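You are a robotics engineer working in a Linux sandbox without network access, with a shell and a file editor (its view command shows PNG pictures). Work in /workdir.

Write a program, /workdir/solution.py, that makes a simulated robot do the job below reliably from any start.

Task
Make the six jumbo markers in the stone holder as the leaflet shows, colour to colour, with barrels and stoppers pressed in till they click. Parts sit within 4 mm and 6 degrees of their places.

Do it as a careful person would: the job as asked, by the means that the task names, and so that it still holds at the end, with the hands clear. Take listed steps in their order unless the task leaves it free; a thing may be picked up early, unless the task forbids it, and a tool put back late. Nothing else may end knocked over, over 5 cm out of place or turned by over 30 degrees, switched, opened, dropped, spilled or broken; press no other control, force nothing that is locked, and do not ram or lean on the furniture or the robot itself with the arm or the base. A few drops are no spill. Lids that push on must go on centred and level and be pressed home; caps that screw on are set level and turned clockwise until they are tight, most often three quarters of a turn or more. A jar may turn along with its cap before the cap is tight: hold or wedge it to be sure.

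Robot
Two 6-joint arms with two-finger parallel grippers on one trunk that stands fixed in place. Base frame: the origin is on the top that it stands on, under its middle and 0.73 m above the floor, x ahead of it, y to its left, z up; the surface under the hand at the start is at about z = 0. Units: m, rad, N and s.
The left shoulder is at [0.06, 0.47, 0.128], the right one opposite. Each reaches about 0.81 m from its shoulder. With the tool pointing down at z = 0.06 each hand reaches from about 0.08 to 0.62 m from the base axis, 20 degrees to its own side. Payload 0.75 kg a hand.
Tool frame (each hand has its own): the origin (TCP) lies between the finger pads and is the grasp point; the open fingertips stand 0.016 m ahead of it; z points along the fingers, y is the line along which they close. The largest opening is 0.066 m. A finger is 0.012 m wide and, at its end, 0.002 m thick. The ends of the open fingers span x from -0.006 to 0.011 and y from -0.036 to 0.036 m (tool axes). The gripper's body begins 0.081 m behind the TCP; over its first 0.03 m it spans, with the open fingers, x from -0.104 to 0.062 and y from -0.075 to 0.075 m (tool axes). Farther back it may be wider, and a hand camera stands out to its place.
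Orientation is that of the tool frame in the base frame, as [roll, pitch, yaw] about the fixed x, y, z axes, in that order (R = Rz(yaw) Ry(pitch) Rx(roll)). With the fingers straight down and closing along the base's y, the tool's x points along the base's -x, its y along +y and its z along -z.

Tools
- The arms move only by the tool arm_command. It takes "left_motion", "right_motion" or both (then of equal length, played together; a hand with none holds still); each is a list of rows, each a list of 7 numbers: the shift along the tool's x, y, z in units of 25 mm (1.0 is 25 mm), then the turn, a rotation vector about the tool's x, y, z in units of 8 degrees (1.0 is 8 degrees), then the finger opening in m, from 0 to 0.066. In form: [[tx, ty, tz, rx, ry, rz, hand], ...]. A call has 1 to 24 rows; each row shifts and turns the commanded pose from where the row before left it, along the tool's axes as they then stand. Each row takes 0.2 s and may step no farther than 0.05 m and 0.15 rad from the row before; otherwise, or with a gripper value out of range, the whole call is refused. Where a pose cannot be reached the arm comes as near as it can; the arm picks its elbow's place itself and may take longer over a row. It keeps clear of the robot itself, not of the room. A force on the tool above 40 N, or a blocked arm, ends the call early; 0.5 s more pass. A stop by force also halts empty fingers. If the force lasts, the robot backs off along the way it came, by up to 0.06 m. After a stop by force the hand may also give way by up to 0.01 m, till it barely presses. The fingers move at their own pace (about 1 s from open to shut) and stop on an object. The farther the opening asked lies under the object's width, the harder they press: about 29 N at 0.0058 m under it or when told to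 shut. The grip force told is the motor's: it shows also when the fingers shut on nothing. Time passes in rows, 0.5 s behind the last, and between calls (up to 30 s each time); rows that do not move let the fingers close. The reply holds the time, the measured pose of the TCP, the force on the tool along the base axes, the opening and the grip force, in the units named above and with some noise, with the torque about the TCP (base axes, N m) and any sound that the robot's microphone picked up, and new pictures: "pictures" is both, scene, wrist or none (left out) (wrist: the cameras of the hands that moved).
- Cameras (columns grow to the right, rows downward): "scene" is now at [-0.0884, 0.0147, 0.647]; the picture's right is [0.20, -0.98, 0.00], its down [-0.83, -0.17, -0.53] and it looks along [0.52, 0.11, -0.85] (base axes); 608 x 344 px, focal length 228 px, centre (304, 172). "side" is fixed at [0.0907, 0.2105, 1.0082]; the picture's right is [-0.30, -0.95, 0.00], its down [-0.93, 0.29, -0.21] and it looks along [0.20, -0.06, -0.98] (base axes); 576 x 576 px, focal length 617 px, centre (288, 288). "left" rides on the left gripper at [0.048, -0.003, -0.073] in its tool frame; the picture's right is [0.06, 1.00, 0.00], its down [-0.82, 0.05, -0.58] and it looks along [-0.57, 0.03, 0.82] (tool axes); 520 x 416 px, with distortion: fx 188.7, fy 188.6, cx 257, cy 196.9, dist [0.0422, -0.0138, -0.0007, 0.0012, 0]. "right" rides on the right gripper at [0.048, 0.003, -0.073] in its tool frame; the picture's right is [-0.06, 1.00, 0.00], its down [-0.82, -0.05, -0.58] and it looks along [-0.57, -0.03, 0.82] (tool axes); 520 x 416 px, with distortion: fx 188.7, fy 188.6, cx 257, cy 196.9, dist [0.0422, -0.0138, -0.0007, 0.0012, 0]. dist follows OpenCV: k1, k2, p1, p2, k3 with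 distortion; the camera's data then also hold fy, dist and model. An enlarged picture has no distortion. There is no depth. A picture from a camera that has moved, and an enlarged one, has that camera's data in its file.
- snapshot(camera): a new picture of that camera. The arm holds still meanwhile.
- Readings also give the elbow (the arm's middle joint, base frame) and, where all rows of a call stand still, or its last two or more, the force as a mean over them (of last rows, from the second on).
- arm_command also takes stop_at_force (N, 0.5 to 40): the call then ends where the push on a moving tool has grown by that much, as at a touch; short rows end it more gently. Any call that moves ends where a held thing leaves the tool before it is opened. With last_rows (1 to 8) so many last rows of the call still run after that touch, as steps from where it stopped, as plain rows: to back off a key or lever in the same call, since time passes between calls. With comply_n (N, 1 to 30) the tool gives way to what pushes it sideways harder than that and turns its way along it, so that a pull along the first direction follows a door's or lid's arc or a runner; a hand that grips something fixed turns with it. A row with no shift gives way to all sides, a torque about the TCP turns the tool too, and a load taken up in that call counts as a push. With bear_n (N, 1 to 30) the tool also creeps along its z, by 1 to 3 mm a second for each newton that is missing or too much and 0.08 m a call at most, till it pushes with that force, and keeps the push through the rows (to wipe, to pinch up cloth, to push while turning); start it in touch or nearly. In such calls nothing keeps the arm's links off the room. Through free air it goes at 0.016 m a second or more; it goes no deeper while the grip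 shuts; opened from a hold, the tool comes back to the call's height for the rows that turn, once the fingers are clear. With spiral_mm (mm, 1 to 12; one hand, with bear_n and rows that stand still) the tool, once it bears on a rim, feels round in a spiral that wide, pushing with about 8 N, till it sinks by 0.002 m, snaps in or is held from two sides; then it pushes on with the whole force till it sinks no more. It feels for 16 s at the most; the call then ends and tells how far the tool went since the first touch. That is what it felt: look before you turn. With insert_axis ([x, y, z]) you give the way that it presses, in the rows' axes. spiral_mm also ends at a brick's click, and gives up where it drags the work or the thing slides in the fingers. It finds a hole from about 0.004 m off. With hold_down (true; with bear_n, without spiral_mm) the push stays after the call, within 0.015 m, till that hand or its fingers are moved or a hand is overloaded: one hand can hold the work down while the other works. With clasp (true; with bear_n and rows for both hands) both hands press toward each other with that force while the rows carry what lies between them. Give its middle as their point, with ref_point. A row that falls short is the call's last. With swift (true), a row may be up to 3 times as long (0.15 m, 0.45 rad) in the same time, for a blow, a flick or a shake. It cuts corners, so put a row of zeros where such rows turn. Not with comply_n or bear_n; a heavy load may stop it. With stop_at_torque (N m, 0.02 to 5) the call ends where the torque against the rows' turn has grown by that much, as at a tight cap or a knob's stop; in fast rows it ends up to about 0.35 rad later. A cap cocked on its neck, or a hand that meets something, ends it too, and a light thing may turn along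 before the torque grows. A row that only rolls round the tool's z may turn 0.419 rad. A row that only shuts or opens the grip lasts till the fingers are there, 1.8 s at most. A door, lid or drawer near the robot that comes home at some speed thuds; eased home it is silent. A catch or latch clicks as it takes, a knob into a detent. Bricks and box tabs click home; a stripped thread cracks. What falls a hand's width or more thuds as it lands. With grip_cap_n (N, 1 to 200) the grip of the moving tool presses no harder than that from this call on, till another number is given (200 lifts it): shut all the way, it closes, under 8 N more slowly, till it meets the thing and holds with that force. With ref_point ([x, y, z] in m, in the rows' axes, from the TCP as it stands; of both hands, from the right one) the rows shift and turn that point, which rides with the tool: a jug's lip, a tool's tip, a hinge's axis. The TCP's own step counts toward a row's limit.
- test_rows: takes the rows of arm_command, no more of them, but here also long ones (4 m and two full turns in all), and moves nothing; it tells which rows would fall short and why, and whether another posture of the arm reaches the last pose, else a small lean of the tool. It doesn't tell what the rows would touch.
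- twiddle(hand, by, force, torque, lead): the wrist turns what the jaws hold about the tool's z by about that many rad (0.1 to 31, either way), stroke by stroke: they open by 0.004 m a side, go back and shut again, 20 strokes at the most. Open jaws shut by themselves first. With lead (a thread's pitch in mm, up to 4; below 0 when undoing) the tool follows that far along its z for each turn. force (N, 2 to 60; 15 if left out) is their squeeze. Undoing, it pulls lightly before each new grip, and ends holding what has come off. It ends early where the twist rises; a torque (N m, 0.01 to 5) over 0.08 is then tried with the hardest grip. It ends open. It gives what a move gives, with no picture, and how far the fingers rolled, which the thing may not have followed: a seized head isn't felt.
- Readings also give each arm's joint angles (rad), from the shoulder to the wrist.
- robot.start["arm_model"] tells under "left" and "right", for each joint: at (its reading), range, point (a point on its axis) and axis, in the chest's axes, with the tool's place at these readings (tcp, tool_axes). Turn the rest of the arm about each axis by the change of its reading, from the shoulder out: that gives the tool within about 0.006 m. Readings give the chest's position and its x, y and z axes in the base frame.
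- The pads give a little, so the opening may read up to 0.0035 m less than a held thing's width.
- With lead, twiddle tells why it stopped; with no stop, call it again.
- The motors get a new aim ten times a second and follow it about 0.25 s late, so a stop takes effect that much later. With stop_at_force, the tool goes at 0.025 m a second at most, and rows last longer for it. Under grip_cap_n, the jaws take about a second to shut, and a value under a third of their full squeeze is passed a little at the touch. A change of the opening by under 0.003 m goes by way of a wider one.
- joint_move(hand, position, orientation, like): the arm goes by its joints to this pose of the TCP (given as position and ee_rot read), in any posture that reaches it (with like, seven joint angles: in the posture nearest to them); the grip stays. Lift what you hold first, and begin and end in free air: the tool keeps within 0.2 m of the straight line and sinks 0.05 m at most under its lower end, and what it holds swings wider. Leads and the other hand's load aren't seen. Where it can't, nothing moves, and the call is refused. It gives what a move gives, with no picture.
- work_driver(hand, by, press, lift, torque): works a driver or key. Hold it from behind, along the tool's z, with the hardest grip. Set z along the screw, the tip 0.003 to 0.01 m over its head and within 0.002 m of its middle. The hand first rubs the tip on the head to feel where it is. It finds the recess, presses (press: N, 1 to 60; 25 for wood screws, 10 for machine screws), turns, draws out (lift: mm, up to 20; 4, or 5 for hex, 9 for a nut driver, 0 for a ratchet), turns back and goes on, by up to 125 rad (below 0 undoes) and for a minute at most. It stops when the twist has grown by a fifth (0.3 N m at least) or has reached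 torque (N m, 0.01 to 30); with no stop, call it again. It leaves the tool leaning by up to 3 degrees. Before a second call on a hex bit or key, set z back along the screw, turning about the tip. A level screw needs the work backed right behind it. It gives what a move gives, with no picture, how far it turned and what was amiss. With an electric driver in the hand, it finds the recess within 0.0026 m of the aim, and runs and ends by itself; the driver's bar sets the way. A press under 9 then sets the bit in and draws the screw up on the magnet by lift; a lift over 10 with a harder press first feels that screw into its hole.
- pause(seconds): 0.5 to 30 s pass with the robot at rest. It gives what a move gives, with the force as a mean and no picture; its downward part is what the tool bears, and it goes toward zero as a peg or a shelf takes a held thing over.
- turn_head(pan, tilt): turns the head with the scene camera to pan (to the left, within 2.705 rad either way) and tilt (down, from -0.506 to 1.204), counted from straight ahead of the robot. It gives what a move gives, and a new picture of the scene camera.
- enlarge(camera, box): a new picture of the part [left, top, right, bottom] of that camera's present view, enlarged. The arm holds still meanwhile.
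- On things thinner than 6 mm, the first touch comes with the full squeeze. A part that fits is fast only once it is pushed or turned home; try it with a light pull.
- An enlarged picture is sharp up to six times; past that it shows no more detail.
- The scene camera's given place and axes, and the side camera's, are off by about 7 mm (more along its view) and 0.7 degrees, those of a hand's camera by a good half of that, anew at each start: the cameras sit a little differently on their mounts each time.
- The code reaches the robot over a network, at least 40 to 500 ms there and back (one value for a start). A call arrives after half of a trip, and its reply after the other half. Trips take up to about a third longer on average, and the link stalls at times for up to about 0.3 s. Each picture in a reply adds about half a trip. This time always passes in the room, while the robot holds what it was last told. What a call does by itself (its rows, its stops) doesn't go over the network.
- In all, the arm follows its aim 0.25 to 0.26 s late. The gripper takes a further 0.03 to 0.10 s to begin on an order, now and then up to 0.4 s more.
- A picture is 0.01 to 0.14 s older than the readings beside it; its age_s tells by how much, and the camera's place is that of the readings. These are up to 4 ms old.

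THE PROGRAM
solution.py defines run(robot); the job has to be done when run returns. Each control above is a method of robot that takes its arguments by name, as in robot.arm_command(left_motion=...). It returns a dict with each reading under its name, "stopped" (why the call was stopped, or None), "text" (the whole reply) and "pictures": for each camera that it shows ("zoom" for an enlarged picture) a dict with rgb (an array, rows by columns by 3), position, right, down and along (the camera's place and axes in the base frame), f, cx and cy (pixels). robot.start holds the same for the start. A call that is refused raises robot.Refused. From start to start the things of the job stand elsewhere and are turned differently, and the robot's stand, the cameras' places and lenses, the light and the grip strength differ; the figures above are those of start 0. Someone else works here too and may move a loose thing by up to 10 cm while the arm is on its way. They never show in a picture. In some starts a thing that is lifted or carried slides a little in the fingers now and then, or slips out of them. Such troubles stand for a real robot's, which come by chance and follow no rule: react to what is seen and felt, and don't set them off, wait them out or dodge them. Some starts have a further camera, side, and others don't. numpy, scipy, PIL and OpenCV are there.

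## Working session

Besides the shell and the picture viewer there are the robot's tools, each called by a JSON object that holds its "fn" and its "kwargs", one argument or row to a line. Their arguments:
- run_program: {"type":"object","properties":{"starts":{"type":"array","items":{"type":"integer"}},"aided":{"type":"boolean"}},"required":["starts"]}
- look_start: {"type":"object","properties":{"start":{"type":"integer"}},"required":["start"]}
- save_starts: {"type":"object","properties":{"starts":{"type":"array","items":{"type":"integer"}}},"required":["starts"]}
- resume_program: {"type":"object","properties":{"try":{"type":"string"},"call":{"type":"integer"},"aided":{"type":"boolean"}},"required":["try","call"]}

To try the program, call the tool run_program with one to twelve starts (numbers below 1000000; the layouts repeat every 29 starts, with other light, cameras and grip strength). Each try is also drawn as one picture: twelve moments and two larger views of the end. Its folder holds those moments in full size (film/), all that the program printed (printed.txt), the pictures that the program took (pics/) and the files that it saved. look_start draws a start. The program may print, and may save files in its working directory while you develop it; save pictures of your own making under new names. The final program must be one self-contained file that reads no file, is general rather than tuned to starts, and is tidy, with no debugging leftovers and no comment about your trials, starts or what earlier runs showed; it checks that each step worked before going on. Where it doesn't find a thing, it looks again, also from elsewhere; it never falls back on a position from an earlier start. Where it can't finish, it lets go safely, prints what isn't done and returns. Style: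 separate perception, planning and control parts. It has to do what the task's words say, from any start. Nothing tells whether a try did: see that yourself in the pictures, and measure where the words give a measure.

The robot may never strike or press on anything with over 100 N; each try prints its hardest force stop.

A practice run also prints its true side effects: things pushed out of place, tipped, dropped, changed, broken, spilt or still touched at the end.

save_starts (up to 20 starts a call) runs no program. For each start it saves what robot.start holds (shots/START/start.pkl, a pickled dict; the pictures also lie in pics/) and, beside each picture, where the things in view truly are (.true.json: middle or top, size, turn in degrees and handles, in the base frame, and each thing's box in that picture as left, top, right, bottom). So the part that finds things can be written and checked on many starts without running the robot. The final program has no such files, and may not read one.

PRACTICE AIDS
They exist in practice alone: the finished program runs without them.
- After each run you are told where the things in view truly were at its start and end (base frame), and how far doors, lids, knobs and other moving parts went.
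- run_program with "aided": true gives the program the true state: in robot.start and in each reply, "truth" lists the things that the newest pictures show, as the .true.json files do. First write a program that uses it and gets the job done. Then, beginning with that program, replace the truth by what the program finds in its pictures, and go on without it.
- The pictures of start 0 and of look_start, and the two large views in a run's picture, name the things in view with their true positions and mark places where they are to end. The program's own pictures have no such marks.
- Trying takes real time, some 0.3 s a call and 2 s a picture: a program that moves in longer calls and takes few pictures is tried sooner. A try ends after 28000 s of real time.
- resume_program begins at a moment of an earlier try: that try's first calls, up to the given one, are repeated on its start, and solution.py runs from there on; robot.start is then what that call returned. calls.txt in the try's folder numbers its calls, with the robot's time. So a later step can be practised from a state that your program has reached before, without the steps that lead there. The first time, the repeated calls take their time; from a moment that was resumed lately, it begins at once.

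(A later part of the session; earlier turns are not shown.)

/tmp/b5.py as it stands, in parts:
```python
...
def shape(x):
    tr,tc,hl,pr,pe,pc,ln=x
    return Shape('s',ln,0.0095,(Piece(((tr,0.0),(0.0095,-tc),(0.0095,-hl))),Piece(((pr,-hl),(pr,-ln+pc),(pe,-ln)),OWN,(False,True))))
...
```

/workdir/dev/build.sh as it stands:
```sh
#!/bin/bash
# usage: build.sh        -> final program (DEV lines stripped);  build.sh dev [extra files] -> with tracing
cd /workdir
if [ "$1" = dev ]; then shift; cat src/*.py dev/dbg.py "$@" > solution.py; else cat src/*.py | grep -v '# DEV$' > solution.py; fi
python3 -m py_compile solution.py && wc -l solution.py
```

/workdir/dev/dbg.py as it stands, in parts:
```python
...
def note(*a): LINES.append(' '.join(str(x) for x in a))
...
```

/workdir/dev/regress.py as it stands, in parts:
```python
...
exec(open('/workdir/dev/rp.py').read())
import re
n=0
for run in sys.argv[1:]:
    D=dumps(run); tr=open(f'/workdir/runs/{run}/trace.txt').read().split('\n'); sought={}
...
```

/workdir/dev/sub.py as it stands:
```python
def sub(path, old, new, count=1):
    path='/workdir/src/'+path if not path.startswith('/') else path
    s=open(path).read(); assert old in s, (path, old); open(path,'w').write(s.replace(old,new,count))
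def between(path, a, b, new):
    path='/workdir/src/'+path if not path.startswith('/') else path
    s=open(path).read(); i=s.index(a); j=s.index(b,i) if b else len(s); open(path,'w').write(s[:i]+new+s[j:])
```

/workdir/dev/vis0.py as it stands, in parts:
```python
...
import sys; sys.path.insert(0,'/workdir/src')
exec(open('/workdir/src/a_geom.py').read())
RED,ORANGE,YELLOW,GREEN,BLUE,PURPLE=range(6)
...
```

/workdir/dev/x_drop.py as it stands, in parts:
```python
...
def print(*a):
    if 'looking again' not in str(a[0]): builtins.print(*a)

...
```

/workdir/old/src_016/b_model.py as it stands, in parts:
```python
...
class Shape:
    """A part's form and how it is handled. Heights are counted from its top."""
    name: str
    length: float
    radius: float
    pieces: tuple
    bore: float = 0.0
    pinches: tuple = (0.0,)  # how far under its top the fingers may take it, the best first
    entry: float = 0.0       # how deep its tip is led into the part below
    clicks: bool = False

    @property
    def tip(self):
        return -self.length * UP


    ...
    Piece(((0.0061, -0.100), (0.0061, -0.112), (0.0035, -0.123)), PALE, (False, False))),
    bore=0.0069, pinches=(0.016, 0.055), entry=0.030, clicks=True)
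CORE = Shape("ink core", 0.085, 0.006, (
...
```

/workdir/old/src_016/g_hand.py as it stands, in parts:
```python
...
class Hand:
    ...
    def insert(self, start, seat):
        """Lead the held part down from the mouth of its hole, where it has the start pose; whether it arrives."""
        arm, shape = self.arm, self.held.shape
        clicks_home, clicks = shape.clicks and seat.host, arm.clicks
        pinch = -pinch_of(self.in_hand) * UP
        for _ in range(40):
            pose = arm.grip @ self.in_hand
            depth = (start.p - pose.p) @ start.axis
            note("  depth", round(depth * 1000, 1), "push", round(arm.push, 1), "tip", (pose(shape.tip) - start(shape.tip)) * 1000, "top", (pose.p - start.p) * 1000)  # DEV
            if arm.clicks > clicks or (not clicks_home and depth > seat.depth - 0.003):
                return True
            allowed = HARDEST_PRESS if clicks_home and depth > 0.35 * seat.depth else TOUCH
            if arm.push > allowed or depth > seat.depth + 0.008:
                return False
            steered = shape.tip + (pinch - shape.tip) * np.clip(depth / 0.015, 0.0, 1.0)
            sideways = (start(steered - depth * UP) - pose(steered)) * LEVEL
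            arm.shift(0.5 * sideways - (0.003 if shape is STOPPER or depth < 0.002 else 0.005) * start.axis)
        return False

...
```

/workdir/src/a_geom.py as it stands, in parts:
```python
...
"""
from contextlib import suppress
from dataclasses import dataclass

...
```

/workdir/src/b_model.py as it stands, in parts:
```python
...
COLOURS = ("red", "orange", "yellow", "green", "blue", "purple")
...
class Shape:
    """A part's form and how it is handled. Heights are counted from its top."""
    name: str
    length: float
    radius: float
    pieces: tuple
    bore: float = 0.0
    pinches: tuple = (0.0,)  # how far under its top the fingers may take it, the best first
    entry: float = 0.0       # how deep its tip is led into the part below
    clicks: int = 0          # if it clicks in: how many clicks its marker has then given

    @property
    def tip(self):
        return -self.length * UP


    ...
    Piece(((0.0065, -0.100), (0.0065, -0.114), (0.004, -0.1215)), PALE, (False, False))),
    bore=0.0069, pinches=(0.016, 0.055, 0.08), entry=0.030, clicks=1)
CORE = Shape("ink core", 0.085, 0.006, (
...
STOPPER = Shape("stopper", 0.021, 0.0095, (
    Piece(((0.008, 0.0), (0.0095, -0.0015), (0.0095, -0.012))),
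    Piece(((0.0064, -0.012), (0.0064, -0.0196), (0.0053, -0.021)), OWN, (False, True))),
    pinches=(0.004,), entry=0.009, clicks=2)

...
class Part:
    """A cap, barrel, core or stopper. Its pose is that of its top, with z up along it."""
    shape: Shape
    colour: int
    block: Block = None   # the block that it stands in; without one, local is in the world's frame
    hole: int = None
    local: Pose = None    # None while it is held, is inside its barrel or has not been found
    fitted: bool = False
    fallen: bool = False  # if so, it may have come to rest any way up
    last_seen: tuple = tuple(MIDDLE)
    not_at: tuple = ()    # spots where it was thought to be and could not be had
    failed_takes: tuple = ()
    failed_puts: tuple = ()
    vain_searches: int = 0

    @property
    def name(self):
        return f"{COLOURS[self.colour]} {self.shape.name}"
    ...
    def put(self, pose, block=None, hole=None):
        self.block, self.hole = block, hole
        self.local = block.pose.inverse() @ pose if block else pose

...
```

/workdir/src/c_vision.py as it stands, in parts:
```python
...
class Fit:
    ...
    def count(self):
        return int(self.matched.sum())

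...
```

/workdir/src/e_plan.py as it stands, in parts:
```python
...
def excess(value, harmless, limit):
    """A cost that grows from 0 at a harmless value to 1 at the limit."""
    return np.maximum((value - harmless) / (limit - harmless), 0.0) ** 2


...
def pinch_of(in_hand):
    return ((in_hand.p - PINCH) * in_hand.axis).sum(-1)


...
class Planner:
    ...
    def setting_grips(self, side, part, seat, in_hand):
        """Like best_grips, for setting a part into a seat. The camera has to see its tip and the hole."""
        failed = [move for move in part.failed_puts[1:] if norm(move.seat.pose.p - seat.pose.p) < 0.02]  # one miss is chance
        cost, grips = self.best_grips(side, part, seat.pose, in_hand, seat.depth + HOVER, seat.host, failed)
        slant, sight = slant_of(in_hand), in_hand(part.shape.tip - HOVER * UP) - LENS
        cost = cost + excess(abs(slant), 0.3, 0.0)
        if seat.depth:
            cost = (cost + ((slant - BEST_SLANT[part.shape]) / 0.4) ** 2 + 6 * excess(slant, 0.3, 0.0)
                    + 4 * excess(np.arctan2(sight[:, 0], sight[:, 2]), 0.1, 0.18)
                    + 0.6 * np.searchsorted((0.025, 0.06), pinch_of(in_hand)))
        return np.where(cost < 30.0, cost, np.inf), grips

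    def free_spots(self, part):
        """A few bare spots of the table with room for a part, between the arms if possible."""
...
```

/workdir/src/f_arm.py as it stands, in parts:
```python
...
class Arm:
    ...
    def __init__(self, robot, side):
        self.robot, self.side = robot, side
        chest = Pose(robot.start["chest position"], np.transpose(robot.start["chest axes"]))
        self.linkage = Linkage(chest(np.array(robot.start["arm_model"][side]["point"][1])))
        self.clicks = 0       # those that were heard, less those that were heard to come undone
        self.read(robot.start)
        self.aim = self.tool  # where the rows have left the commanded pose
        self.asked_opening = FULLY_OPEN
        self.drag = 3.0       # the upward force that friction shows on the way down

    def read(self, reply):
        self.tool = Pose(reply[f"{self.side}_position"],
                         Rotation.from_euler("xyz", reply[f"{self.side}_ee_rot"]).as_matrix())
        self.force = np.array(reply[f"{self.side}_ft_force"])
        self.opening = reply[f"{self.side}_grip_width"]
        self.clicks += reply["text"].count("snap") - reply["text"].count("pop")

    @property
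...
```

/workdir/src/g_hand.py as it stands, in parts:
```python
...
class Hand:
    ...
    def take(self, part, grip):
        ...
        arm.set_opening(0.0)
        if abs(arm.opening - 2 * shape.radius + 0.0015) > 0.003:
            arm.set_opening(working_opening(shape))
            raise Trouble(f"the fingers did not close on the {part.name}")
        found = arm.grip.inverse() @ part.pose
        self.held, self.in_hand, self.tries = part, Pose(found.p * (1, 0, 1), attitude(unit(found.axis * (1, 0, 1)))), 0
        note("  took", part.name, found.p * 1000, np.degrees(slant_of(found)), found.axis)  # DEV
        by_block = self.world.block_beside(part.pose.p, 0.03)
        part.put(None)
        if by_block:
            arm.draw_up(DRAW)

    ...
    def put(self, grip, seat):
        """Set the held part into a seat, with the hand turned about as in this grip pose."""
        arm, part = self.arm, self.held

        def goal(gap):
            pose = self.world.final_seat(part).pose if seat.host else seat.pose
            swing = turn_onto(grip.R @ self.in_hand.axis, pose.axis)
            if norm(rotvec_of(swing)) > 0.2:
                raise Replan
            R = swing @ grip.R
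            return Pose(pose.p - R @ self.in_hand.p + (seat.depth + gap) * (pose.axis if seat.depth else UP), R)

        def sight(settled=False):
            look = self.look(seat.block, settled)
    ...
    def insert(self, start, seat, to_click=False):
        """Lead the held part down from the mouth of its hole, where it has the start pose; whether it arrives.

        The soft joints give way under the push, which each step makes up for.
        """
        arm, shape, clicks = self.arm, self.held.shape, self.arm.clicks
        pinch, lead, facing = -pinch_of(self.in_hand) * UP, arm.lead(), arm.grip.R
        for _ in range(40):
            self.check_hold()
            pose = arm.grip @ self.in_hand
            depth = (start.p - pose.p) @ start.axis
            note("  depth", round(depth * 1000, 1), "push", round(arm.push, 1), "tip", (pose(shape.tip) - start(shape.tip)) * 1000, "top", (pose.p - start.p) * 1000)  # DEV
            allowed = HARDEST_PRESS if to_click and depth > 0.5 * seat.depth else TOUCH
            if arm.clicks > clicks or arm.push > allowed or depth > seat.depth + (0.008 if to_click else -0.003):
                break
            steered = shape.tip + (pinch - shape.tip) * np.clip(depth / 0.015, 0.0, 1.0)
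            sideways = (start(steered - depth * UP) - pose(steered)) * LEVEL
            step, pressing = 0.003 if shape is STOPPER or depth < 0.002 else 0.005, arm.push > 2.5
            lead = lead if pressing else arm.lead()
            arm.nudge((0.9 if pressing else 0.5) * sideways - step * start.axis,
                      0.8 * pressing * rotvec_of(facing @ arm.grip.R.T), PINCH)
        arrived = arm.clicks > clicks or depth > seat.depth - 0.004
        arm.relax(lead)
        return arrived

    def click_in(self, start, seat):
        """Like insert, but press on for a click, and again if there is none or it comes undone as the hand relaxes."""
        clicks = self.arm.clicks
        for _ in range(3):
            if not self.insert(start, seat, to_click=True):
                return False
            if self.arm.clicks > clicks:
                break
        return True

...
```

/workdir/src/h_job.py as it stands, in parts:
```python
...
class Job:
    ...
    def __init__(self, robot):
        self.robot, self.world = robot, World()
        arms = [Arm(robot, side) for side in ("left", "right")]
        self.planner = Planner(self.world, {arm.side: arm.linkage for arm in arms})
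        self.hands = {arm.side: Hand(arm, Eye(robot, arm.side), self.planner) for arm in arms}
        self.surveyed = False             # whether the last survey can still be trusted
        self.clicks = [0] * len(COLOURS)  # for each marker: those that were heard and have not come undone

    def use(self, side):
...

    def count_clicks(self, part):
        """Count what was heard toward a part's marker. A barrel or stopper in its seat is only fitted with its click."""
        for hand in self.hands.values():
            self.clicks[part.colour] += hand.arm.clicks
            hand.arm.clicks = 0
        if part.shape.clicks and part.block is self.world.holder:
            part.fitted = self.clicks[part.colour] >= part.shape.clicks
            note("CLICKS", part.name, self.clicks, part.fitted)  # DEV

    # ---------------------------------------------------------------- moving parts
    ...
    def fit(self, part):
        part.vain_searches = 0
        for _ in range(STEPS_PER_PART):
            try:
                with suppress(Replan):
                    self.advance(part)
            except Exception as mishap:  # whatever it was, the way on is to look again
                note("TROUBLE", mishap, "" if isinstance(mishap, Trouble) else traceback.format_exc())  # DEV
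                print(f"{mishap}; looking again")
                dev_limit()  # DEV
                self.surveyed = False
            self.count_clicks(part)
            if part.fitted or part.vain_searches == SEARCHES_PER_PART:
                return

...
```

```bash
cd /workdir; grep -n "click" src/*.py dev/x_*.py dev/dbg.py | cut -c1-150; python3 - <<'E'
exec(open('dev/sub.py').read())
sub('a_geom.py','from contextlib import suppress\n','import re\nfrom contextlib import suppress\n')
sub('b_model.py','''    clicks: int = 0          # if it clicks in: how many clicks its marker has then given
''','''    clicks: bool = False
''')
sub('b_model.py','entry=0.030, clicks=1)','entry=0.030, clicks=True)')
sub('b_model.py','pinches=(0.004,), entry=0.009, clicks=2)','pinches=(0.004, 0.009), entry=0.009, clicks=True)')
sub('b_model.py','''    fitted: bool = False
    fallen''','''    fitted: bool = False
    clicked: bool = False
    fallen''')
sub('f_arm.py','''        self.clicks = 0       # those that were heard, less those that were heard to come undone
''','''        self.sounds = []      # heard lately: a snap as a part clicks in, a pop as it comes undone
''')
sub('f_arm.py','''        self.clicks += reply["text"].count("snap") - reply["text"].count("pop")
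''','''        self.sounds += re.findall(r"\\b(snap|pop)\\b", reply["text"])

    @property
    def clicked(self):
        return self.sounds[-1:] == ["snap"]
''')
sub('g_hand.py','''        arm, shape, clicks = self.arm, self.held.shape, self.arm.clicks
''','''        arm, shape = self.arm, self.held.shape
''')
sub('g_hand.py','if arm.clicks > clicks or arm.push','if arm.clicked or arm.push')
sub('g_hand.py','arrived = arm.clicks > clicks or','arrived = arm.clicked or')
sub('g_hand.py','''        clicks = self.arm.clicks
        for _ in range(3):''','''        for _ in range(3):''')
sub('g_hand.py','if self.arm.clicks > clicks:','if self.arm.clicked:')
sub('g_hand.py','''        part.put(None)
        if by_block:''','''        part.put(None)
        part.clicked = False
        if by_block:''')
sub('h_job.py','''        self.surveyed = False             # whether the last survey can still be trusted
        self.clicks = [0] * len(COLOURS)  # for each marker: those that were heard and have not come undone
''','''        self.surveyed = False  # whether the last survey can still be trusted
''')
sub('h_job.py','''    def count_clicks(self, part):
        """Count what was heard toward a part's marker. A barrel or stopper in its seat is only fitted with its click."""
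        for hand in self.hands.values():
            self.clicks[part.colour] += hand.arm.clicks
            hand.arm.clicks = 0
        if part.shape.clicks and part.block is self.world.holder:
            part.fitted = self.clicks[part.colour] >= part.shape.clicks
            note("CLICKS", part.name, self.clicks, part.fitted)  # DEV
''','''    def heed_sounds(self, part):
        """A barrel or stopper in its seat is only fitted if the last thing heard of it was its click."""
        for hand in self.hands.values():
            if hand.arm.sounds:
                part.clicked, hand.arm.sounds = hand.arm.clicked, []
        if part.shape.clicks and part.block is self.world.holder:
            part.fitted = part.clicked
            note("CLICKS", part.name, part.fitted)  # DEV
''')
sub('h_job.py','self.count_clicks(part)','self.heed_sounds(part)')
sub('e_plan.py','''                    + 0.6 * np.searchsorted((0.025, 0.06), pinch_of(in_hand)))
''','''                    + 0.6 * np.searchsorted((0.025, 0.06), pinch_of(in_hand)))
            if part.shape is STOPPER:  # fingertips that reach past its head would meet the barrel before the click
                cost += 6 * excess(pinch_of(in_hand), 0.005, 0.008)
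''')
E
dev/build.sh dev; grep -n "clicks" src/*.py
```

```text
src/b_model.py:36:    clicks: int = 0          # if it clicks in: how many clicks its marker has then given
src/b_model.py:47:    bore=0.0069, pinches=(0.016, 0.055, 0.08), entry=0.030, clicks=1)
src/b_model.py:56:    pinches=(0.004,), entry=0.009, clicks=2)
src/f_arm.py:23:        self.clicks = 0       # those that were heard, less those that were heard to come undone
src/f_arm.py:34:        self.clicks += reply["text"].count("snap") - reply["text"].count("pop")
src/g_hand.py:194:        if self.click_in(start, seat) if part.shape.clicks and seat.host else self.insert(start, seat):
src/g_hand.py:199:    def insert(self, start, seat, to_click=False):
src/g_hand.py:204:        arm, shape, clicks = self.arm, self.held.shape, self.arm.clicks
src/g_hand.py:211:            allowed = HARDEST_PRESS if to_click and depth > 0.5 * seat.depth else TOUCH
src/g_hand.py:212:            if arm.clicks > clicks or arm.push > allowed or depth > seat.depth + (0.008 if to_click else -0.003):
src/g_hand.py:220:        arrived = arm.clicks > clicks or depth > seat.depth - 0.004
src/g_hand.py:224:    def click_in(self, start, seat):
src/g_hand.py:225:        """Like insert, but press on for a click, and again if there is none or it comes undone as the hand relaxes."""
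src/g_hand.py:226:        clicks = self.arm.clicks
src/g_hand.py:228:            if not self.insert(start, seat, to_click=True):
src/g_hand.py:230:            if self.arm.clicks > clicks:
src/h_job.py:18:        self.clicks = [0] * len(COLOURS)  # for each marker: those that were heard and have not come undone
src/h_job.py:66:    def count_clicks(self, part):
src/h_job.py:67:        """Count what was heard toward a part's marker. A barrel or stopper in its seat is only fitted with its click."""
src/h_job.py:69:            self.clicks[part.colour] += hand.arm.clicks
src/h_job.py:70:            hand.arm.clicks = 0
src/h_job.py:71:        if part.shape.clicks and part.block is self.world.holder:
src/h_job.py:72:            part.fitted = self.clicks[part.colour] >= part.shape.clicks
src/h_job.py:73:            note("CLICKS", part.name, self.clicks, part.fitted)  # DEV
src/h_job.py:154:            self.count_clicks(part)
dev/x_blind.py:1:# dev hook: blocks and racked parts that the head misses; clicks that do not come at the first press
dev/x_blind.py:22:_click=Hand.click_in
dev/x_blind.py:23:def click_in(self,start,seat):
dev/x_blind.py:24:    if self.held.name in B['noclick']:
dev/x_blind.py:25:        B['noclick'].remove(self.held.name); note('NOCLICK'); return self.insert(start,seat)
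dev/x_blind.py:26:    return _click(self,start,seat)
dev/x_blind.py:27:Hand.click_in=click_in
dev/x_blind.py:33:      noclick=[f'{c} {s.name}' for s,k in ((BARREL,2),(STOPPER,4)) for c in r.sample(COLOURS,k)])
2205 solution.py
src/b_model.py:36:    clicks: bool = False
src/b_model.py:47:    bore=0.0069, pinches=(0.016, 0.055, 0.08), entry=0.030, clicks=True)
src/b_model.py:56:    pinches=(0.004, 0.009), entry=0.009, clicks=True)
src/f_arm.py:23:        self.sounds = []      # heard lately: a snap as a part clicks in, a pop as it comes undone
src/g_hand.py:195:        if self.click_in(start, seat) if part.shape.clicks and seat.host else self.insert(start, seat):
src/h_job.py:70:        if part.shape.clicks and part.block is self.world.holder:
```

```bash
cd /workdir; python3 - <<'E'
exec(open('dev/sub.py').read())
sub('g_hand.py','''        part.put(None)
        part.clicked = False
        if by_block:''','''        part.put(None)
        if by_block:''')
sub('g_hand.py','''        arm, part = self.arm, self.held

        def goal(gap):''','''        arm, part = self.arm, self.held
        arm.sounds, part.clicked = [], False

        def goal(gap):''')
E
dev/build.sh dev; mkdir -p old/src_028 && cp src/*.py old/src_028/; python3 -c "print([(n,n%29) for n in range(2034,2072)])"
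```

```text
2205 solution.py
[(2034, 4), (2035, 5), (2036, 6), (2037, 7), (2038, 8), (2039, 9), (2040, 10), (2041, 11), (2042, 12), (2043, 13), (2044, 14), (2045, 15), (2046, 16), (2047, 17), (2048, 18), (2049, 19), (2050, 20), (2051, 21), (2052, 22), (2053, 23), (2054, 24), (2055, 25), (2056, 26), (2057, 27), (2058, 28), (2059, 0), (2060, 1), (2061, 2), (2062, 3), (2063, 4), (2064, 5), (2065, 6), (2066, 7), (2067, 8), (2068, 9), (2069, 10), (2070, 11), (2071, 12)]
```

{"fn": "run_program", "kwargs": {
  "starts": [2039,2040,2041,2044,2045,2046,2048,2049,2054,2055,2061,2037]
}}

```text
start 2039: the program ran to its end; ended at 1033 s after 986 calls; force stops 0; side effects: none; picture: runs/028_start2039/film.png
truly, at the start (base frame, m): stone marker holder middle [0.283, 0.05, 0.02], turned -90.0 degrees; red ink core middle [0.284, -0.25, 0.047], turned -87.0 degrees; orange ink core middle [0.332, -0.248, 0.047], turned -87.0 degrees; yellow ink core middle [0.278, -0.154, 0.047], turned -87.0 degrees; green ink core middle [0.329, -0.2, 0.047], turned -87.0 degrees; blue ink core middle [0.281, -0.202, 0.047], turned -87.0 degrees; purple ink core middle [0.326, -0.152, 0.047], turned -87.0 degrees; red marker barrel middle [0.196, 0.308, 0.071], turned -127.0 degrees; red end stopper middle [0.208, -0.022, 0.011], turned -105.0 degrees; orange marker barrel middle [0.187, 0.375, 0.071], turned -127.0 degrees; orange end stopper middle [0.256, -0.313, 0.011], turned -33.0 degrees; yellow marker barrel middle [0.167, 0.27, 0.071], turned -127.0 degrees; yellow end stopper middle [0.347, -0.063, 0.011], turned -105.0 degrees; green marker barrel middle [0.129, 0.299, 0.071], turned -127.0 degrees; green end stopper middle [0.406, 0.03, 0.011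], turned -20.0 degrees; blue marker barrel middle [0.225, 0.346, 0.071], turned -127.0 degrees
truly, at the end (base frame, m): stone marker holder middle [0.283, 0.05, 0.02], turned -90.0 degrees; red ink core middle [0.284, 0.155, 0.087], turned -107.0 degrees; orange ink core middle [0.283, 0.114, 0.087], turned -104.0 degrees; yellow ink core middle [0.282, 0.07, 0.087], turned -25.0 degrees; green ink core middle [0.282, 0.03, 0.087], turned -120.0 degrees; blue ink core middle [0.283, -0.013, 0.087], turned -57.0 degrees; purple ink core middle [0.284, -0.054, 0.087], turned -54.0 degrees; red marker barrel middle [0.283, 0.155, 0.075], turned -146.0 degrees; red end stopper middle [0.283, 0.155, 0.142], turned -123.0 degrees; orange marker barrel middle [0.283, 0.113, 0.075], turned -104.0 degrees; orange end stopper middle [0.283, 0.113, 0.142], turned -84.0 degrees; yellow marker barrel middle [0.283, 0.071, 0.075], turned -137.0 degrees; yellow end stopper middle [0.283, 0.07, 0.142], turned -178.0 degrees; green marker barrel middle [0.283, 0.029, 0.075], turned -92.0 degrees; green end stopper middle [0.283, 0.029, 0.142], turned -61.0 degrees; blue marker barrel middle [0.283, -0.013, 0.075], turned -155.0 degrees
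All six markers are made.

start 2040: the program ran to its end; ended at 1046 s after 869 calls; force stops 0; side effects: none; picture: runs/028_start2040/film.png
truly, at the start (base frame, m): stone marker holder middle [0.167, 0.11, 0.02], turned 108.0 degrees; red ink core middle [0.314, -0.205, 0.047], turned -84.0 degrees; orange ink core middle [0.361, -0.199, 0.047], turned -84.0 degrees; yellow ink core middle [0.303, -0.109, 0.047], turned -84.0 degrees; green ink core middle [0.356, -0.152, 0.047], turned -84.0 degrees; blue ink core middle [0.309, -0.157, 0.047], turned -84.0 degrees; purple ink core middle [0.351, -0.104, 0.047], turned -84.0 degrees; red marker barrel middle [0.357, 0.276, 0.071], turned -77.0 degrees; red end stopper middle [0.361, -0.29, 0.01], turned 5.0 degrees; orange marker barrel middle [0.299, 0.312, 0.071], turned -77.0 degrees; orange end stopper middle [0.28, 0.145, 0.011], turned -143.0 degrees; yellow marker barrel middle [0.367, 0.229, 0.071], turned -77.0 degrees; yellow end stopper middle [0.279, 0.107, 0.011], turned -17.0 degrees; green marker barrel middle [0.32, 0.218, 0.071], turned -77.0 degrees; green end stopper middle [0.466, -0.176, 0.011], turned 101.0 degrees; blue marker barrel middle [0.346, 0.323, 0.071], turned -77.0 degrees
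truly, at the end (base frame, m): stone marker holder middle [0.167, 0.11, 0.02], turned 108.0 degrees; red ink core middle [0.2, 0.009, 0.087], turned -79.0 degrees; orange ink core middle [0.187, 0.051, 0.087], turned -30.0 degrees; yellow ink core middle [0.174, 0.091, 0.087], turned -80.0 degrees; green ink core middle [0.162, 0.129, 0.087], turned -96.0 degrees; blue ink core middle [0.149, 0.17, 0.087], turned -77.0 degrees; purple ink core middle [0.136, 0.208, 0.087], turned -92.0 degrees; red marker barrel middle [0.2, 0.01, 0.075], turned -65.0 degrees; red end stopper middle [0.2, 0.011, 0.142], turned -28.0 degrees; orange marker barrel middle [0.187, 0.05, 0.075], turned -105.0 degrees; orange end stopper middle [0.187, 0.05, 0.142], turned -123.0 degrees; yellow marker barrel middle [0.174, 0.09, 0.075], turned -136.0 degrees; yellow end stopper middle [0.175, 0.089, 0.142], turned -14.0 degrees; green marker barrel middle [0.161, 0.13, 0.075], turned -90.0 degrees; green end stopper middle [0.162, 0.13, 0.142], turned -174.0 degrees; blue marker barrel middle [0.148, 0.17, 0.075], turned -128.0 degrees
All six markers are made.

start 2041: the program ran to its end; ended at 860 s after 857 calls; force stops 0; side effects: none; picture: runs/028_start2041/film.png
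truly, at the start (base frame, m): stone marker holder middle [0.239, 0.028, 0.02], turned -159.0 degrees; red ink core middle [0.347, -0.203, 0.047], turned -90.0 degrees; orange ink core middle [0.395, -0.203, 0.047], turned -90.0 degrees; yellow ink core middle [0.347, -0.107, 0.047], turned -90.0 degrees; green ink core middle [0.395, -0.155, 0.047], turned -90.0 degrees; blue ink core middle [0.347, -0.155, 0.047], turned -90.0 degrees; purple ink core middle [0.395, -0.107, 0.047], turned -90.0 degrees; red marker barrel middle [0.286, 0.346, 0.071], turned -105.0 degrees; red end stopper middle [0.395, -0.243, 0.011], turned 113.0 degrees; orange marker barrel middle [0.252, 0.404, 0.071], turned -105.0 degrees; orange end stopper middle [0.194, 0.139, 0.011], turned -165.0 degrees; yellow marker barrel middle [0.274, 0.299, 0.071], turned -105.0 degrees; yellow end stopper middle [0.416, -0.037, 0.011], turned -44.0 degrees; green marker barrel middle [0.228, 0.311, 0.071], turned -105.0 degrees; green end stopper middle [0.45, -0.174, 0.011], turned -41.0 degrees; blue marker barrel middle [0.298, 0.392, 0.071], turned -105.0 degrees
truly, at the end (base frame, m): stone marker holder middle [0.239, 0.028, 0.02], turned -159.0 degrees; red ink core middle [0.339, 0.066, 0.087], turned -34.0 degrees; orange ink core middle [0.297, 0.05, 0.087], turned -92.0 degrees; yellow ink core middle [0.258, 0.035, 0.087], turned -46.0 degrees; green ink core middle [0.219, 0.021, 0.087], turned -65.0 degrees; blue ink core middle [0.181, 0.006, 0.087], turned -45.0 degrees; purple ink core middle [0.14, -0.008, 0.087], turned -27.0 degrees; red marker barrel middle [0.338, 0.065, 0.076], turned -132.0 degrees; red end stopper middle [0.338, 0.066, 0.142], turned 87.0 degrees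; orange marker barrel middle [0.298, 0.05, 0.075], turned -113.0 degrees; orange end stopper middle [0.298, 0.05, 0.142], turned -133.0 degrees; yellow marker barrel middle [0.258, 0.035, 0.075], turned -103.0 degrees; yellow end stopper middle [0.258, 0.034, 0.142], turned -43.0 degrees; green marker barrel middle [0.219, 0.021, 0.075], turned -125.0 degrees; green end stopper middle [0.219, 0.02, 0.142], turned 28.0 degrees; blue marker barrel middle [0.18, 0.006, 0.075], turned -103.0 degrees
All six markers are made.

start 2044: the program ran to its end; ended at 1455 s after 1310 calls; force stops 0; side effects: none; picture: runs/028_start2044/film.png
truly, at the start (base frame, m): stone marker holder middle [0.168, 0.178, 0.02], turned 144.0 degrees; red ink core middle [0.316, -0.162, 0.047], turned -89.0 degrees; orange ink core middle [0.364, -0.161, 0.047], turned -89.0 degrees; yellow ink core middle [0.314, -0.066, 0.047], turned -89.0 degrees; green ink core middle [0.363, -0.113, 0.047], turned -89.0 degrees; blue ink core middle [0.315, -0.114, 0.047], turned -89.0 degrees; purple ink core middle [0.362, -0.065, 0.047], turned -89.0 degrees; red marker barrel middle [0.348, 0.384, 0.071], turned -107.0 degrees; red end stopper middle [0.44, -0.109, 0.011], turned -57.0 degrees; orange marker barrel middle [0.316, 0.444, 0.071], turned -107.0 degrees; orange end stopper middle [0.354, -0.246, 0.01], turned -1.0 degrees; yellow marker barrel middle [0.334, 0.338, 0.071], turned -107.0 degrees; yellow end stopper middle [0.429, 0.1, 0.011], turned 43.0 degrees; green marker barrel middle [0.288, 0.352, 0.071], turned -107.0 degrees; green end stopper middle [0.194, 0.021, 0.011], turned -26.0 degrees; blue marker barrel middle [0.362, 0.43, 0.071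], turned -107.0 degrees
truly, at the end (base frame, m): stone marker holder middle [0.168, 0.178, 0.02], turned 144.0 degrees; red ink core middle [0.254, 0.116, 0.087], turned -31.0 degrees; orange ink core middle [0.218, 0.14, 0.087], turned -98.0 degrees; yellow ink core middle [0.186, 0.165, 0.087], turned -115.0 degrees; green ink core middle [0.15, 0.189, 0.087], turned -83.0 degrees; blue ink core middle [0.116, 0.215, 0.087], turned -88.0 degrees; purple ink core middle [0.085, 0.24, 0.087], turned -126.0 degrees; red marker barrel middle [0.253, 0.116, 0.075], turned -144.0 degrees; red end stopper middle [0.253, 0.116, 0.142], turned 7.0 degrees; orange marker barrel middle [0.219, 0.141, 0.075], turned -146.0 degrees; orange end stopper middle [0.219, 0.141, 0.142], turned -88.0 degrees; yellow marker barrel middle [0.185, 0.165, 0.075], turned -154.0 degrees; yellow end stopper middle [0.185, 0.165, 0.142], turned 50.0 degrees; green marker barrel middle [0.151, 0.19, 0.075], turned -169.0 degrees; green end stopper middle [0.151, 0.19, 0.142], turned -18.0 degrees; blue marker barrel middle [0.117, 0.214, 0.075], turned -179.0 degrees
All six markers are made.

start 2045: the program ran to its end; ended at 1031 s after 973 calls; force stops 0; side effects: none; picture: runs/028_start2045/film.png
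truly, at the start (base frame, m): stone marker holder middle [0.204, 0.175, 0.02], turned -49.0 degrees; red ink core middle [0.347, -0.153, 0.047], turned -90.0 degrees; orange ink core middle [0.395, -0.153, 0.047], turned -90.0 degrees; yellow ink core middle [0.347, -0.057, 0.047], turned -90.0 degrees; green ink core middle [0.395, -0.105, 0.047], turned -90.0 degrees; blue ink core middle [0.347, -0.105, 0.047], turned -90.0 degrees; purple ink core middle [0.395, -0.057, 0.047], turned -90.0 degrees; red marker barrel middle [0.381, 0.43, 0.071], turned -64.0 degrees; red end stopper middle [0.424, 0.06, 0.011], turned 32.0 degrees; orange marker barrel middle [0.317, 0.452, 0.071], turned -64.0 degrees; orange end stopper middle [0.389, 0.242, 0.011], turned 166.0 degrees; yellow marker barrel middle [0.402, 0.387, 0.071], turned -64.0 degrees; yellow end stopper middle [0.156, -0.157, 0.011], turned -19.0 degrees; green marker barrel middle [0.359, 0.366, 0.071], turned -64.0 degrees; green end stopper middle [0.417, -0.199, 0.011], turned 52.0 degrees; blue marker barrel middle [0.36, 0.473, 0.071], turned -64.0 degrees
truly, at the end (base frame, m): stone marker holder middle [0.204, 0.175, 0.02], turned -49.0 degrees; red ink core middle [0.136, 0.255, 0.087], turned -38.0 degrees; orange ink core middle [0.163, 0.224, 0.087], turned -119.0 degrees; yellow ink core middle [0.191, 0.191, 0.087], turned -88.0 degrees; green ink core middle [0.218, 0.159, 0.087], turned -122.0 degrees; blue ink core middle [0.244, 0.127, 0.087], turned -83.0 degrees; purple ink core middle [0.271, 0.095, 0.087], turned -76.0 degrees; red marker barrel middle [0.136, 0.255, 0.075], turned -152.0 degrees; red end stopper middle [0.136, 0.255, 0.142], turned 13.0 degrees; orange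 marker barrel middle [0.163, 0.223, 0.075], turned -128.0 degrees; orange end stopper middle [0.163, 0.223, 0.142], turned 142.0 degrees; yellow marker barrel middle [0.19, 0.191, 0.075], turned -138.0 degrees; yellow end stopper middle [0.19, 0.19, 0.142], turned 14.0 degrees; green marker barrel middle [0.218, 0.16, 0.075], turned -51.0 degrees; green end stopper middle [0.218, 0.16, 0.142], turned 23.0 degrees; blue marker barrel middle [0.245, 0.127, 0.075], turned 102.0 degrees
All six markers are made.

start 2046: the program ran to its end; ended at 903 s after 881 calls; force stops 0; side effects: none; picture: runs/028_start2046/film.png
truly, at the start (base frame, m): stone marker holder middle [0.219, 0.117, 0.02], turned -12.0 degrees; red ink core middle [0.347, -0.153, 0.047], turned -90.0 degrees; orange ink core middle [0.395, -0.153, 0.047], turned -90.0 degrees; yellow ink core middle [0.347, -0.057, 0.047], turned -90.0 degrees; green ink core middle [0.395, -0.105, 0.047], turned -90.0 degrees; blue ink core middle [0.347, -0.105, 0.047], turned -90.0 degrees; purple ink core middle [0.395, -0.057, 0.047], turned -90.0 degrees; red marker barrel middle [0.333, 0.434, 0.071], turned -63.0 degrees; red end stopper middle [0.48, -0.104, 0.011], turned -137.0 degrees; orange marker barrel middle [0.269, 0.455, 0.071], turned -63.0 degrees; orange end stopper middle [0.266, -0.206, 0.011], turned 37.0 degrees; yellow marker barrel middle [0.354, 0.391, 0.071], turned -63.0 degrees; yellow end stopper middle [0.157, 0.016, 0.011], turned 163.0 degrees; green marker barrel middle [0.311, 0.369, 0.071], turned -63.0 degrees; green end stopper middle [0.305, -0.007, 0.011], turned 149.0 degrees; blue marker barrel middle [0.311, 0.477, 0.071], turned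 -63.0 degrees
truly, at the end (base frame, m): stone marker holder middle [0.219, 0.117, 0.02], turned -12.0 degrees; red ink core middle [0.116, 0.139, 0.087], turned -82.0 degrees; orange ink core middle [0.158, 0.13, 0.087], turned -15.0 degrees; yellow ink core middle [0.199, 0.122, 0.087], turned -86.0 degrees; green ink core middle [0.239, 0.112, 0.087], turned -73.0 degrees; blue ink core middle [0.281, 0.103, 0.087], turned -89.0 degrees; purple ink core middle [0.321, 0.096, 0.087], turned -78.0 degrees; red marker barrel middle [0.116, 0.139, 0.075], turned -174.0 degrees; red end stopper middle [0.116, 0.139, 0.142], turned -61.0 degrees; orange marker barrel middle [0.158, 0.13, 0.075], turned 164.0 degrees; orange end stopper middle [0.158, 0.13, 0.142], turned 18.0 degrees; yellow marker barrel middle [0.199, 0.121, 0.075], turned 139.0 degrees; yellow end stopper middle [0.199, 0.121, 0.142], turned -170.0 degrees; green marker barrel middle [0.239, 0.113, 0.075], turned -169.0 degrees; green end stopper middle [0.24, 0.112, 0.142], turned -177.0 degrees; blue marker barrel middle [0.281, 0.104, 0.075], turned 153.0 degrees
the right arm stopped: out of reach; looking again
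the right arm stopped: out of reach; looking again
the right arm stopped: out of reach; looking again
All six markers are made.

start 2048: the program ran to its end; ended at 820 s after 880 calls; force stops 0; side effects: none; picture: runs/028_start2048/film.png
truly, at the start (base frame, m): stone marker holder middle [0.286, 0.067, 0.02], turned -64.0 degrees; red ink core middle [0.342, -0.252, 0.047], turned -92.0 degrees; orange ink core middle [0.39, -0.254, 0.047], turned -92.0 degrees; yellow ink core middle [0.346, -0.156, 0.047], turned -92.0 degrees; green ink core middle [0.392, -0.206, 0.047], turned -92.0 degrees; blue ink core middle [0.344, -0.204, 0.047], turned -92.0 degrees; purple ink core middle [0.394, -0.158, 0.047], turned -92.0 degrees; red marker barrel middle [0.259, 0.335, 0.071], turned -62.0 degrees; red end stopper middle [0.464, -0.203, 0.011], turned 105.0 degrees; orange marker barrel middle [0.194, 0.354, 0.071], turned -62.0 degrees; orange end stopper middle [0.185, -0.209, 0.011], turned -51.0 degrees; yellow marker barrel middle [0.282, 0.293, 0.071], turned -62.0 degrees; yellow end stopper middle [0.18, -0.145, 0.011], turned 40.0 degrees; green marker barrel middle [0.239, 0.27, 0.071], turned -62.0 degrees; green end stopper middle [0.235, -0.108, 0.011], turned 48.0 degrees; blue marker barrel middle [0.236, 0.377, 0.071], turned -62.0 degrees
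truly, at the end (base frame, m): stone marker holder middle [0.286, 0.067, 0.02], turned -64.0 degrees; red ink core middle [0.24, 0.16, 0.087], turned -103.0 degrees; orange ink core middle [0.259, 0.122, 0.087], turned -98.0 degrees; yellow ink core middle [0.276, 0.085, 0.087], turned -21.0 degrees; green ink core middle [0.295, 0.047, 0.087], turned -97.0 degrees; blue ink core middle [0.313, 0.01, 0.087], turned -31.0 degrees; purple ink core middle [0.333, -0.027, 0.087], turned -89.0 degrees; red marker barrel middle [0.24, 0.161, 0.075], turned -61.0 degrees; red end stopper middle [0.24, 0.161, 0.142], turned 83.0 degrees; orange marker barrel middle [0.258, 0.123, 0.075], turned -93.0 degrees; orange end stopper middle [0.259, 0.123, 0.142], turned -44.0 degrees; yellow marker barrel middle [0.277, 0.085, 0.075], turned -41.0 degrees; yellow end stopper middle [0.277, 0.084, 0.142], turned 61.0 degrees; green marker barrel middle [0.295, 0.047, 0.075], turned -41.0 degrees; green end stopper middle [0.296, 0.047, 0.142], turned 74.0 degrees; blue marker barrel middle [0.314, 0.01, 0.075], turned -65.0 degrees
All six markers are made.

start 2049: the program ran to its end; ended at 795 s after 871 calls; force stops 0; side effects: none; picture: runs/028_start2049/film.png
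truly, at the start (base frame, m): stone marker holder middle [0.36, 0.127, 0.02], turned 86.0 degrees; red ink core middle [0.343, -0.164, 0.047], turned -86.0 degrees; orange ink core middle [0.391, -0.161, 0.047], turned -86.0 degrees; yellow ink core middle [0.337, -0.068, 0.047], turned -86.0 degrees; green ink core middle [0.388, -0.113, 0.047], turned -86.0 degrees; blue ink core middle [0.34, -0.116, 0.047], turned -86.0 degrees; purple ink core middle [0.385, -0.065, 0.047], turned -86.0 degrees; red marker barrel middle [0.331, 0.42, 0.071], turned -104.0 degrees; red end stopper middle [0.445, -0.192, 0.011], turned -69.0 degrees; orange marker barrel middle [0.297, 0.478, 0.071], turned -104.0 degrees; orange end stopper middle [0.16, 0.104, 0.011], turned -110.0 degrees; yellow marker barrel middle [0.32, 0.373, 0.071], turned -104.0 degrees; yellow end stopper middle [0.282, 0.032, 0.011], turned 41.0 degrees; green marker barrel middle [0.273, 0.385, 0.071], turned -104.0 degrees; green end stopper middle [0.168, -0.2, 0.011], turned 119.0 degrees; blue marker barrel middle [0.343, 0.466, 0.071], turned -104.0 degrees
truly, at the end (base frame, m): stone marker holder middle [0.36, 0.127, 0.02], turned 86.0 degrees; red ink core middle [0.353, 0.022, 0.087], turned -117.0 degrees; orange ink core middle [0.355, 0.065, 0.087], turned -85.0 degrees; yellow ink core middle [0.357, 0.106, 0.087], turned -122.0 degrees; green ink core middle [0.363, 0.149, 0.087], turned -49.0 degrees; blue ink core middle [0.366, 0.19, 0.087], turned -70.0 degrees; purple ink core middle [0.367, 0.233, 0.087], turned -80.0 degrees; red marker barrel middle [0.353, 0.023, 0.075], turned -157.0 degrees; red end stopper middle [0.353, 0.024, 0.142], turned -135.0 degrees; orange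 marker barrel middle [0.356, 0.065, 0.075], turned -141.0 degrees; orange end stopper middle [0.355, 0.065, 0.142], turned -138.0 degrees; yellow marker barrel middle [0.358, 0.107, 0.075], turned -132.0 degrees; yellow end stopper middle [0.358, 0.107, 0.142], turned 9.0 degrees; green marker barrel middle [0.362, 0.148, 0.075], turned -145.0 degrees; green end stopper middle [0.362, 0.148, 0.142], turned 151.0 degrees; blue marker barrel middle [0.365, 0.19, 0.075], turned -145.0 degrees
All six markers are made.

start 2054: the program ran to its end; ended at 928 s after 934 calls; force stops 0; side effects: none; picture: runs/028_start2054/film.png
truly, at the start (base frame, m): stone marker holder middle [0.195, 0.139, 0.02], turned 164.0 degrees; red ink core middle [0.347, -0.153, 0.047], turned -90.0 degrees; orange ink core middle [0.395, -0.153, 0.047], turned -90.0 degrees; yellow ink core middle [0.347, -0.057, 0.047], turned -90.0 degrees; green ink core middle [0.395, -0.105, 0.047], turned -90.0 degrees; blue ink core middle [0.347, -0.105, 0.047], turned -90.0 degrees; purple ink core middle [0.395, -0.057, 0.047], turned -90.0 degrees; red marker barrel middle [0.294, 0.387, 0.071], turned -81.0 degrees; red end stopper middle [0.462, -0.175, 0.011], turned 168.0 degrees; orange marker barrel middle [0.239, 0.427, 0.071], turned -82.0 degrees; orange end stopper middle [0.284, 0.059, 0.01], turned -11.0 degrees; yellow marker barrel middle [0.301, 0.34, 0.071], turned -81.0 degrees; yellow end stopper middle [0.329, 0.017, 0.011], turned -24.0 degrees; green marker barrel middle [0.253, 0.332, 0.071], turned -81.0 degrees; green end stopper middle [0.286, -0.211, 0.011], turned 92.0 degrees; blue marker barrel middle [0.286, 0.435, 0.071], turned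 -81.0 degrees
truly, at the end (base frame, m): stone marker holder middle [0.195, 0.139, 0.02], turned 164.0 degrees; red ink core middle [0.297, 0.111, 0.087], turned -25.0 degrees; orange ink core middle [0.256, 0.121, 0.087], turned -24.0 degrees; yellow ink core middle [0.216, 0.132, 0.087], turned -88.0 degrees; green ink core middle [0.175, 0.146, 0.087], turned -102.0 degrees; blue ink core middle [0.134, 0.156, 0.087], turned -92.0 degrees; purple ink core middle [0.093, 0.167, 0.087], turned -109.0 degrees; red marker barrel middle [0.296, 0.11, 0.075], turned -165.0 degrees; red end stopper middle [0.296, 0.11, 0.142], turned -124.0 degrees; orange marker barrel middle [0.256, 0.122, 0.075], turned -127.0 degrees; orange end stopper middle [0.256, 0.122, 0.142], turned -78.0 degrees; yellow marker barrel middle [0.215, 0.133, 0.075], turned -125.0 degrees; yellow end stopper middle [0.215, 0.133, 0.142], turned -42.0 degrees; green marker barrel middle [0.175, 0.145, 0.075], turned -75.0 degrees; green end stopper middle [0.175, 0.145, 0.142], turned 31.0 degrees; blue marker barrel middle [0.134, 0.156, 0.075], turned -128.0 degrees
All six markers are made.

start 2055: the program ran to its end; ended at 1145 s after 936 calls; force stops 0; side effects: none; picture: runs/028_start2055/film.png
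truly, at the start (base frame, m): stone marker holder middle [0.295, 0.176, 0.02], turned -73.0 degrees; red ink core middle [0.333, -0.201, 0.047], turned -89.0 degrees; orange ink core middle [0.381, -0.2, 0.047], turned -89.0 degrees; yellow ink core middle [0.331, -0.105, 0.047], turned -89.0 degrees; green ink core middle [0.38, -0.152, 0.047], turned -89.0 degrees; blue ink core middle [0.332, -0.153, 0.047], turned -89.0 degrees; purple ink core middle [0.379, -0.104, 0.047], turned -89.0 degrees; red marker barrel middle [0.322, 0.409, 0.071], turned -98.0 degrees; red end stopper middle [0.449, -0.085, 0.011], turned 120.0 degrees; orange marker barrel middle [0.282, 0.463, 0.071], turned -98.0 degrees; orange end stopper middle [0.318, 0.005, 0.011], turned -90.0 degrees; yellow marker barrel middle [0.316, 0.361, 0.071], turned -98.0 degrees; yellow end stopper middle [0.205, -0.046, 0.011], turned -113.0 degrees; green marker barrel middle [0.268, 0.368, 0.071], turned -98.0 degrees; green end stopper middle [0.449, -0.212, 0.009], turned -98.0 degrees; blue marker barrel middle [0.329, 0.456, 0.071], turned -98.0 degrees
truly, at the end (base frame, m): stone marker holder middle [0.295, 0.176, 0.02], turned -73.0 degrees; red ink core middle [0.265, 0.276, 0.087], turned -59.0 degrees; orange ink core middle [0.276, 0.236, 0.087], turned -53.0 degrees; yellow ink core middle [0.289, 0.195, 0.087], turned -87.0 degrees; green ink core middle [0.301, 0.155, 0.087], turned -126.0 degrees; blue ink core middle [0.313, 0.117, 0.087], turned -25.0 degrees; purple ink core middle [0.325, 0.075, 0.087], turned -65.0 degrees; red marker barrel middle [0.265, 0.276, 0.075], turned -125.0 degrees; red end stopper middle [0.265, 0.276, 0.142], turned 137.0 degrees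; orange marker barrel middle [0.277, 0.236, 0.075], turned -176.0 degrees; orange end stopper middle [0.277, 0.236, 0.142], turned -170.0 degrees; yellow marker barrel middle [0.289, 0.196, 0.075], turned -177.0 degrees; yellow end stopper middle [0.289, 0.196, 0.142], turned -80.0 degrees; green marker barrel middle [0.301, 0.156, 0.075], turned -41.0 degrees; green end stopper middle [0.302, 0.156, 0.142], turned -85.0 degrees; blue marker barrel middle [0.313, 0.116, 0.075], turned -136.0 degrees
All six markers are made.

start 2061: the program ran to its end; ended at 980 s after 845 calls; force stops 0; side effects: none; picture: runs/028_start2061/film.png
truly, at the start (base frame, m): stone marker holder middle [0.206, 0.063, 0.02], turned -77.0 degrees; red ink core middle [0.313, -0.298, 0.047], turned -91.0 degrees; orange ink core middle [0.361, -0.299, 0.047], turned -91.0 degrees; yellow ink core middle [0.314, -0.202, 0.047], turned -91.0 degrees; green ink core middle [0.362, -0.251, 0.047], turned -91.0 degrees; blue ink core middle [0.314, -0.25, 0.047], turned -91.0 degrees; purple ink core middle [0.362, -0.203, 0.047], turned -91.0 degrees; red marker barrel middle [0.248, 0.336, 0.071], turned -119.0 degrees; red end stopper middle [0.385, -0.044, 0.011], turned -111.0 degrees; orange marker barrel middle [0.229, 0.401, 0.071], turned -119.0 degrees; orange end stopper middle [0.331, -0.166, 0.011], turned -106.0 degrees; yellow marker barrel middle [0.225, 0.294, 0.071], turned -119.0 degrees; yellow end stopper middle [0.346, -0.022, 0.011], turned 18.0 degrees; green marker barrel middle [0.183, 0.317, 0.071], turned -119.0 degrees; green end stopper middle [0.478, -0.307, 0.011], turned 165.0 degrees; blue marker barrel middle [0.272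, 0.378, 0.071], turned -119.0 degrees
truly, at the end (base frame, m): stone marker holder middle [0.207, 0.063, 0.02], turned -77.0 degrees; red ink core middle [0.183, 0.166, 0.087], turned -96.0 degrees; orange ink core middle [0.191, 0.125, 0.087], turned -86.0 degrees; yellow ink core middle [0.203, 0.083, 0.087], turned -24.0 degrees; green ink core middle [0.211, 0.044, 0.087], turned -85.0 degrees; blue ink core middle [0.221, 0.002, 0.087], turned -42.0 degrees; purple ink core middle [0.231, -0.039, 0.087], turned -49.0 degrees; red marker barrel middle [0.183, 0.166, 0.075], turned -157.0 degrees; red end stopper middle [0.183, 0.166, 0.142], turned -125.0 degrees; orange marker barrel middle [0.192, 0.125, 0.075], turned -28.0 degrees; orange end stopper middle [0.192, 0.125, 0.142], turned 58.0 degrees; yellow marker barrel middle [0.202, 0.084, 0.075], turned -166.0 degrees; yellow end stopper middle [0.202, 0.083, 0.142], turned 1.0 degrees; green marker barrel middle [0.212, 0.043, 0.075], turned 172.0 degrees; green end stopper middle [0.212, 0.044, 0.142], turned -103.0 degrees; blue marker barrel middle [0.221, 0.002, 0.075], turned 154.0 degrees
All six markers are made.

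start 2037: the program ran to its end; ended at 972 s after 958 calls; force stops 0; side effects: none; picture: runs/028_start2037/film.png
truly, at the start (base frame, m): stone marker holder middle [0.168, 0.159, 0.02], turned -49.0 degrees; red ink core middle [0.349, -0.162, 0.047], turned -94.0 degrees; orange ink core middle [0.397, -0.165, 0.047], turned -94.0 degrees; yellow ink core middle [0.355, -0.066, 0.047], turned -94.0 degrees; green ink core middle [0.4, -0.117, 0.047], turned -94.0 degrees; blue ink core middle [0.352, -0.114, 0.047], turned -94.0 degrees; purple ink core middle [0.403, -0.069, 0.047], turned -94.0 degrees; red marker barrel middle [0.393, 0.322, 0.071], turned -82.0 degrees; red end stopper middle [0.23, -0.006, 0.011], turned 151.0 degrees; orange marker barrel middle [0.339, 0.362, 0.071], turned -82.0 degrees; orange end stopper middle [0.199, -0.15, 0.011], turned 6.0 degrees; yellow marker barrel middle [0.4, 0.274, 0.071], turned -82.0 degrees; yellow end stopper middle [0.334, -0.202, 0.011], turned -23.0 degrees; green marker barrel middle [0.353, 0.267, 0.071], turned -82.0 degrees; green end stopper middle [0.203, -0.072, 0.011], turned -56.0 degrees; blue marker barrel middle [0.387, 0.369, 0.071], turned -82.0 degrees
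truly, at the end (base frame, m): stone marker holder middle [0.168, 0.159, 0.02], turned -49.0 degrees; red ink core middle [0.1, 0.239, 0.087], turned -36.0 degrees; orange ink core middle [0.127, 0.207, 0.087], turned -100.0 degrees; yellow ink core middle [0.155, 0.175, 0.087], turned -88.0 degrees; green ink core middle [0.182, 0.144, 0.087], turned -109.0 degrees; blue ink core middle [0.209, 0.111, 0.087], turned -82.0 degrees; purple ink core middle [0.236, 0.078, 0.087], turned -97.0 degrees; red marker barrel middle [0.1, 0.239, 0.075], turned -172.0 degrees; red end stopper middle [0.1, 0.239, 0.142], turned 67.0 degrees; orange marker barrel middle [0.127, 0.207, 0.075], turned -124.0 degrees; orange end stopper middle [0.127, 0.206, 0.142], turned 12.0 degrees; yellow marker barrel middle [0.154, 0.175, 0.075], turned -148.0 degrees; yellow end stopper middle [0.154, 0.175, 0.142], turned -26.0 degrees; green marker barrel middle [0.182, 0.143, 0.075], turned -89.0 degrees; green end stopper middle [0.182, 0.143, 0.142], turned -80.0 degrees; blue marker barrel middle [0.209, 0.111, 0.075], turned -136.0 degrees
the right hand met something on its way down; looking again
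All six markers are made.
```

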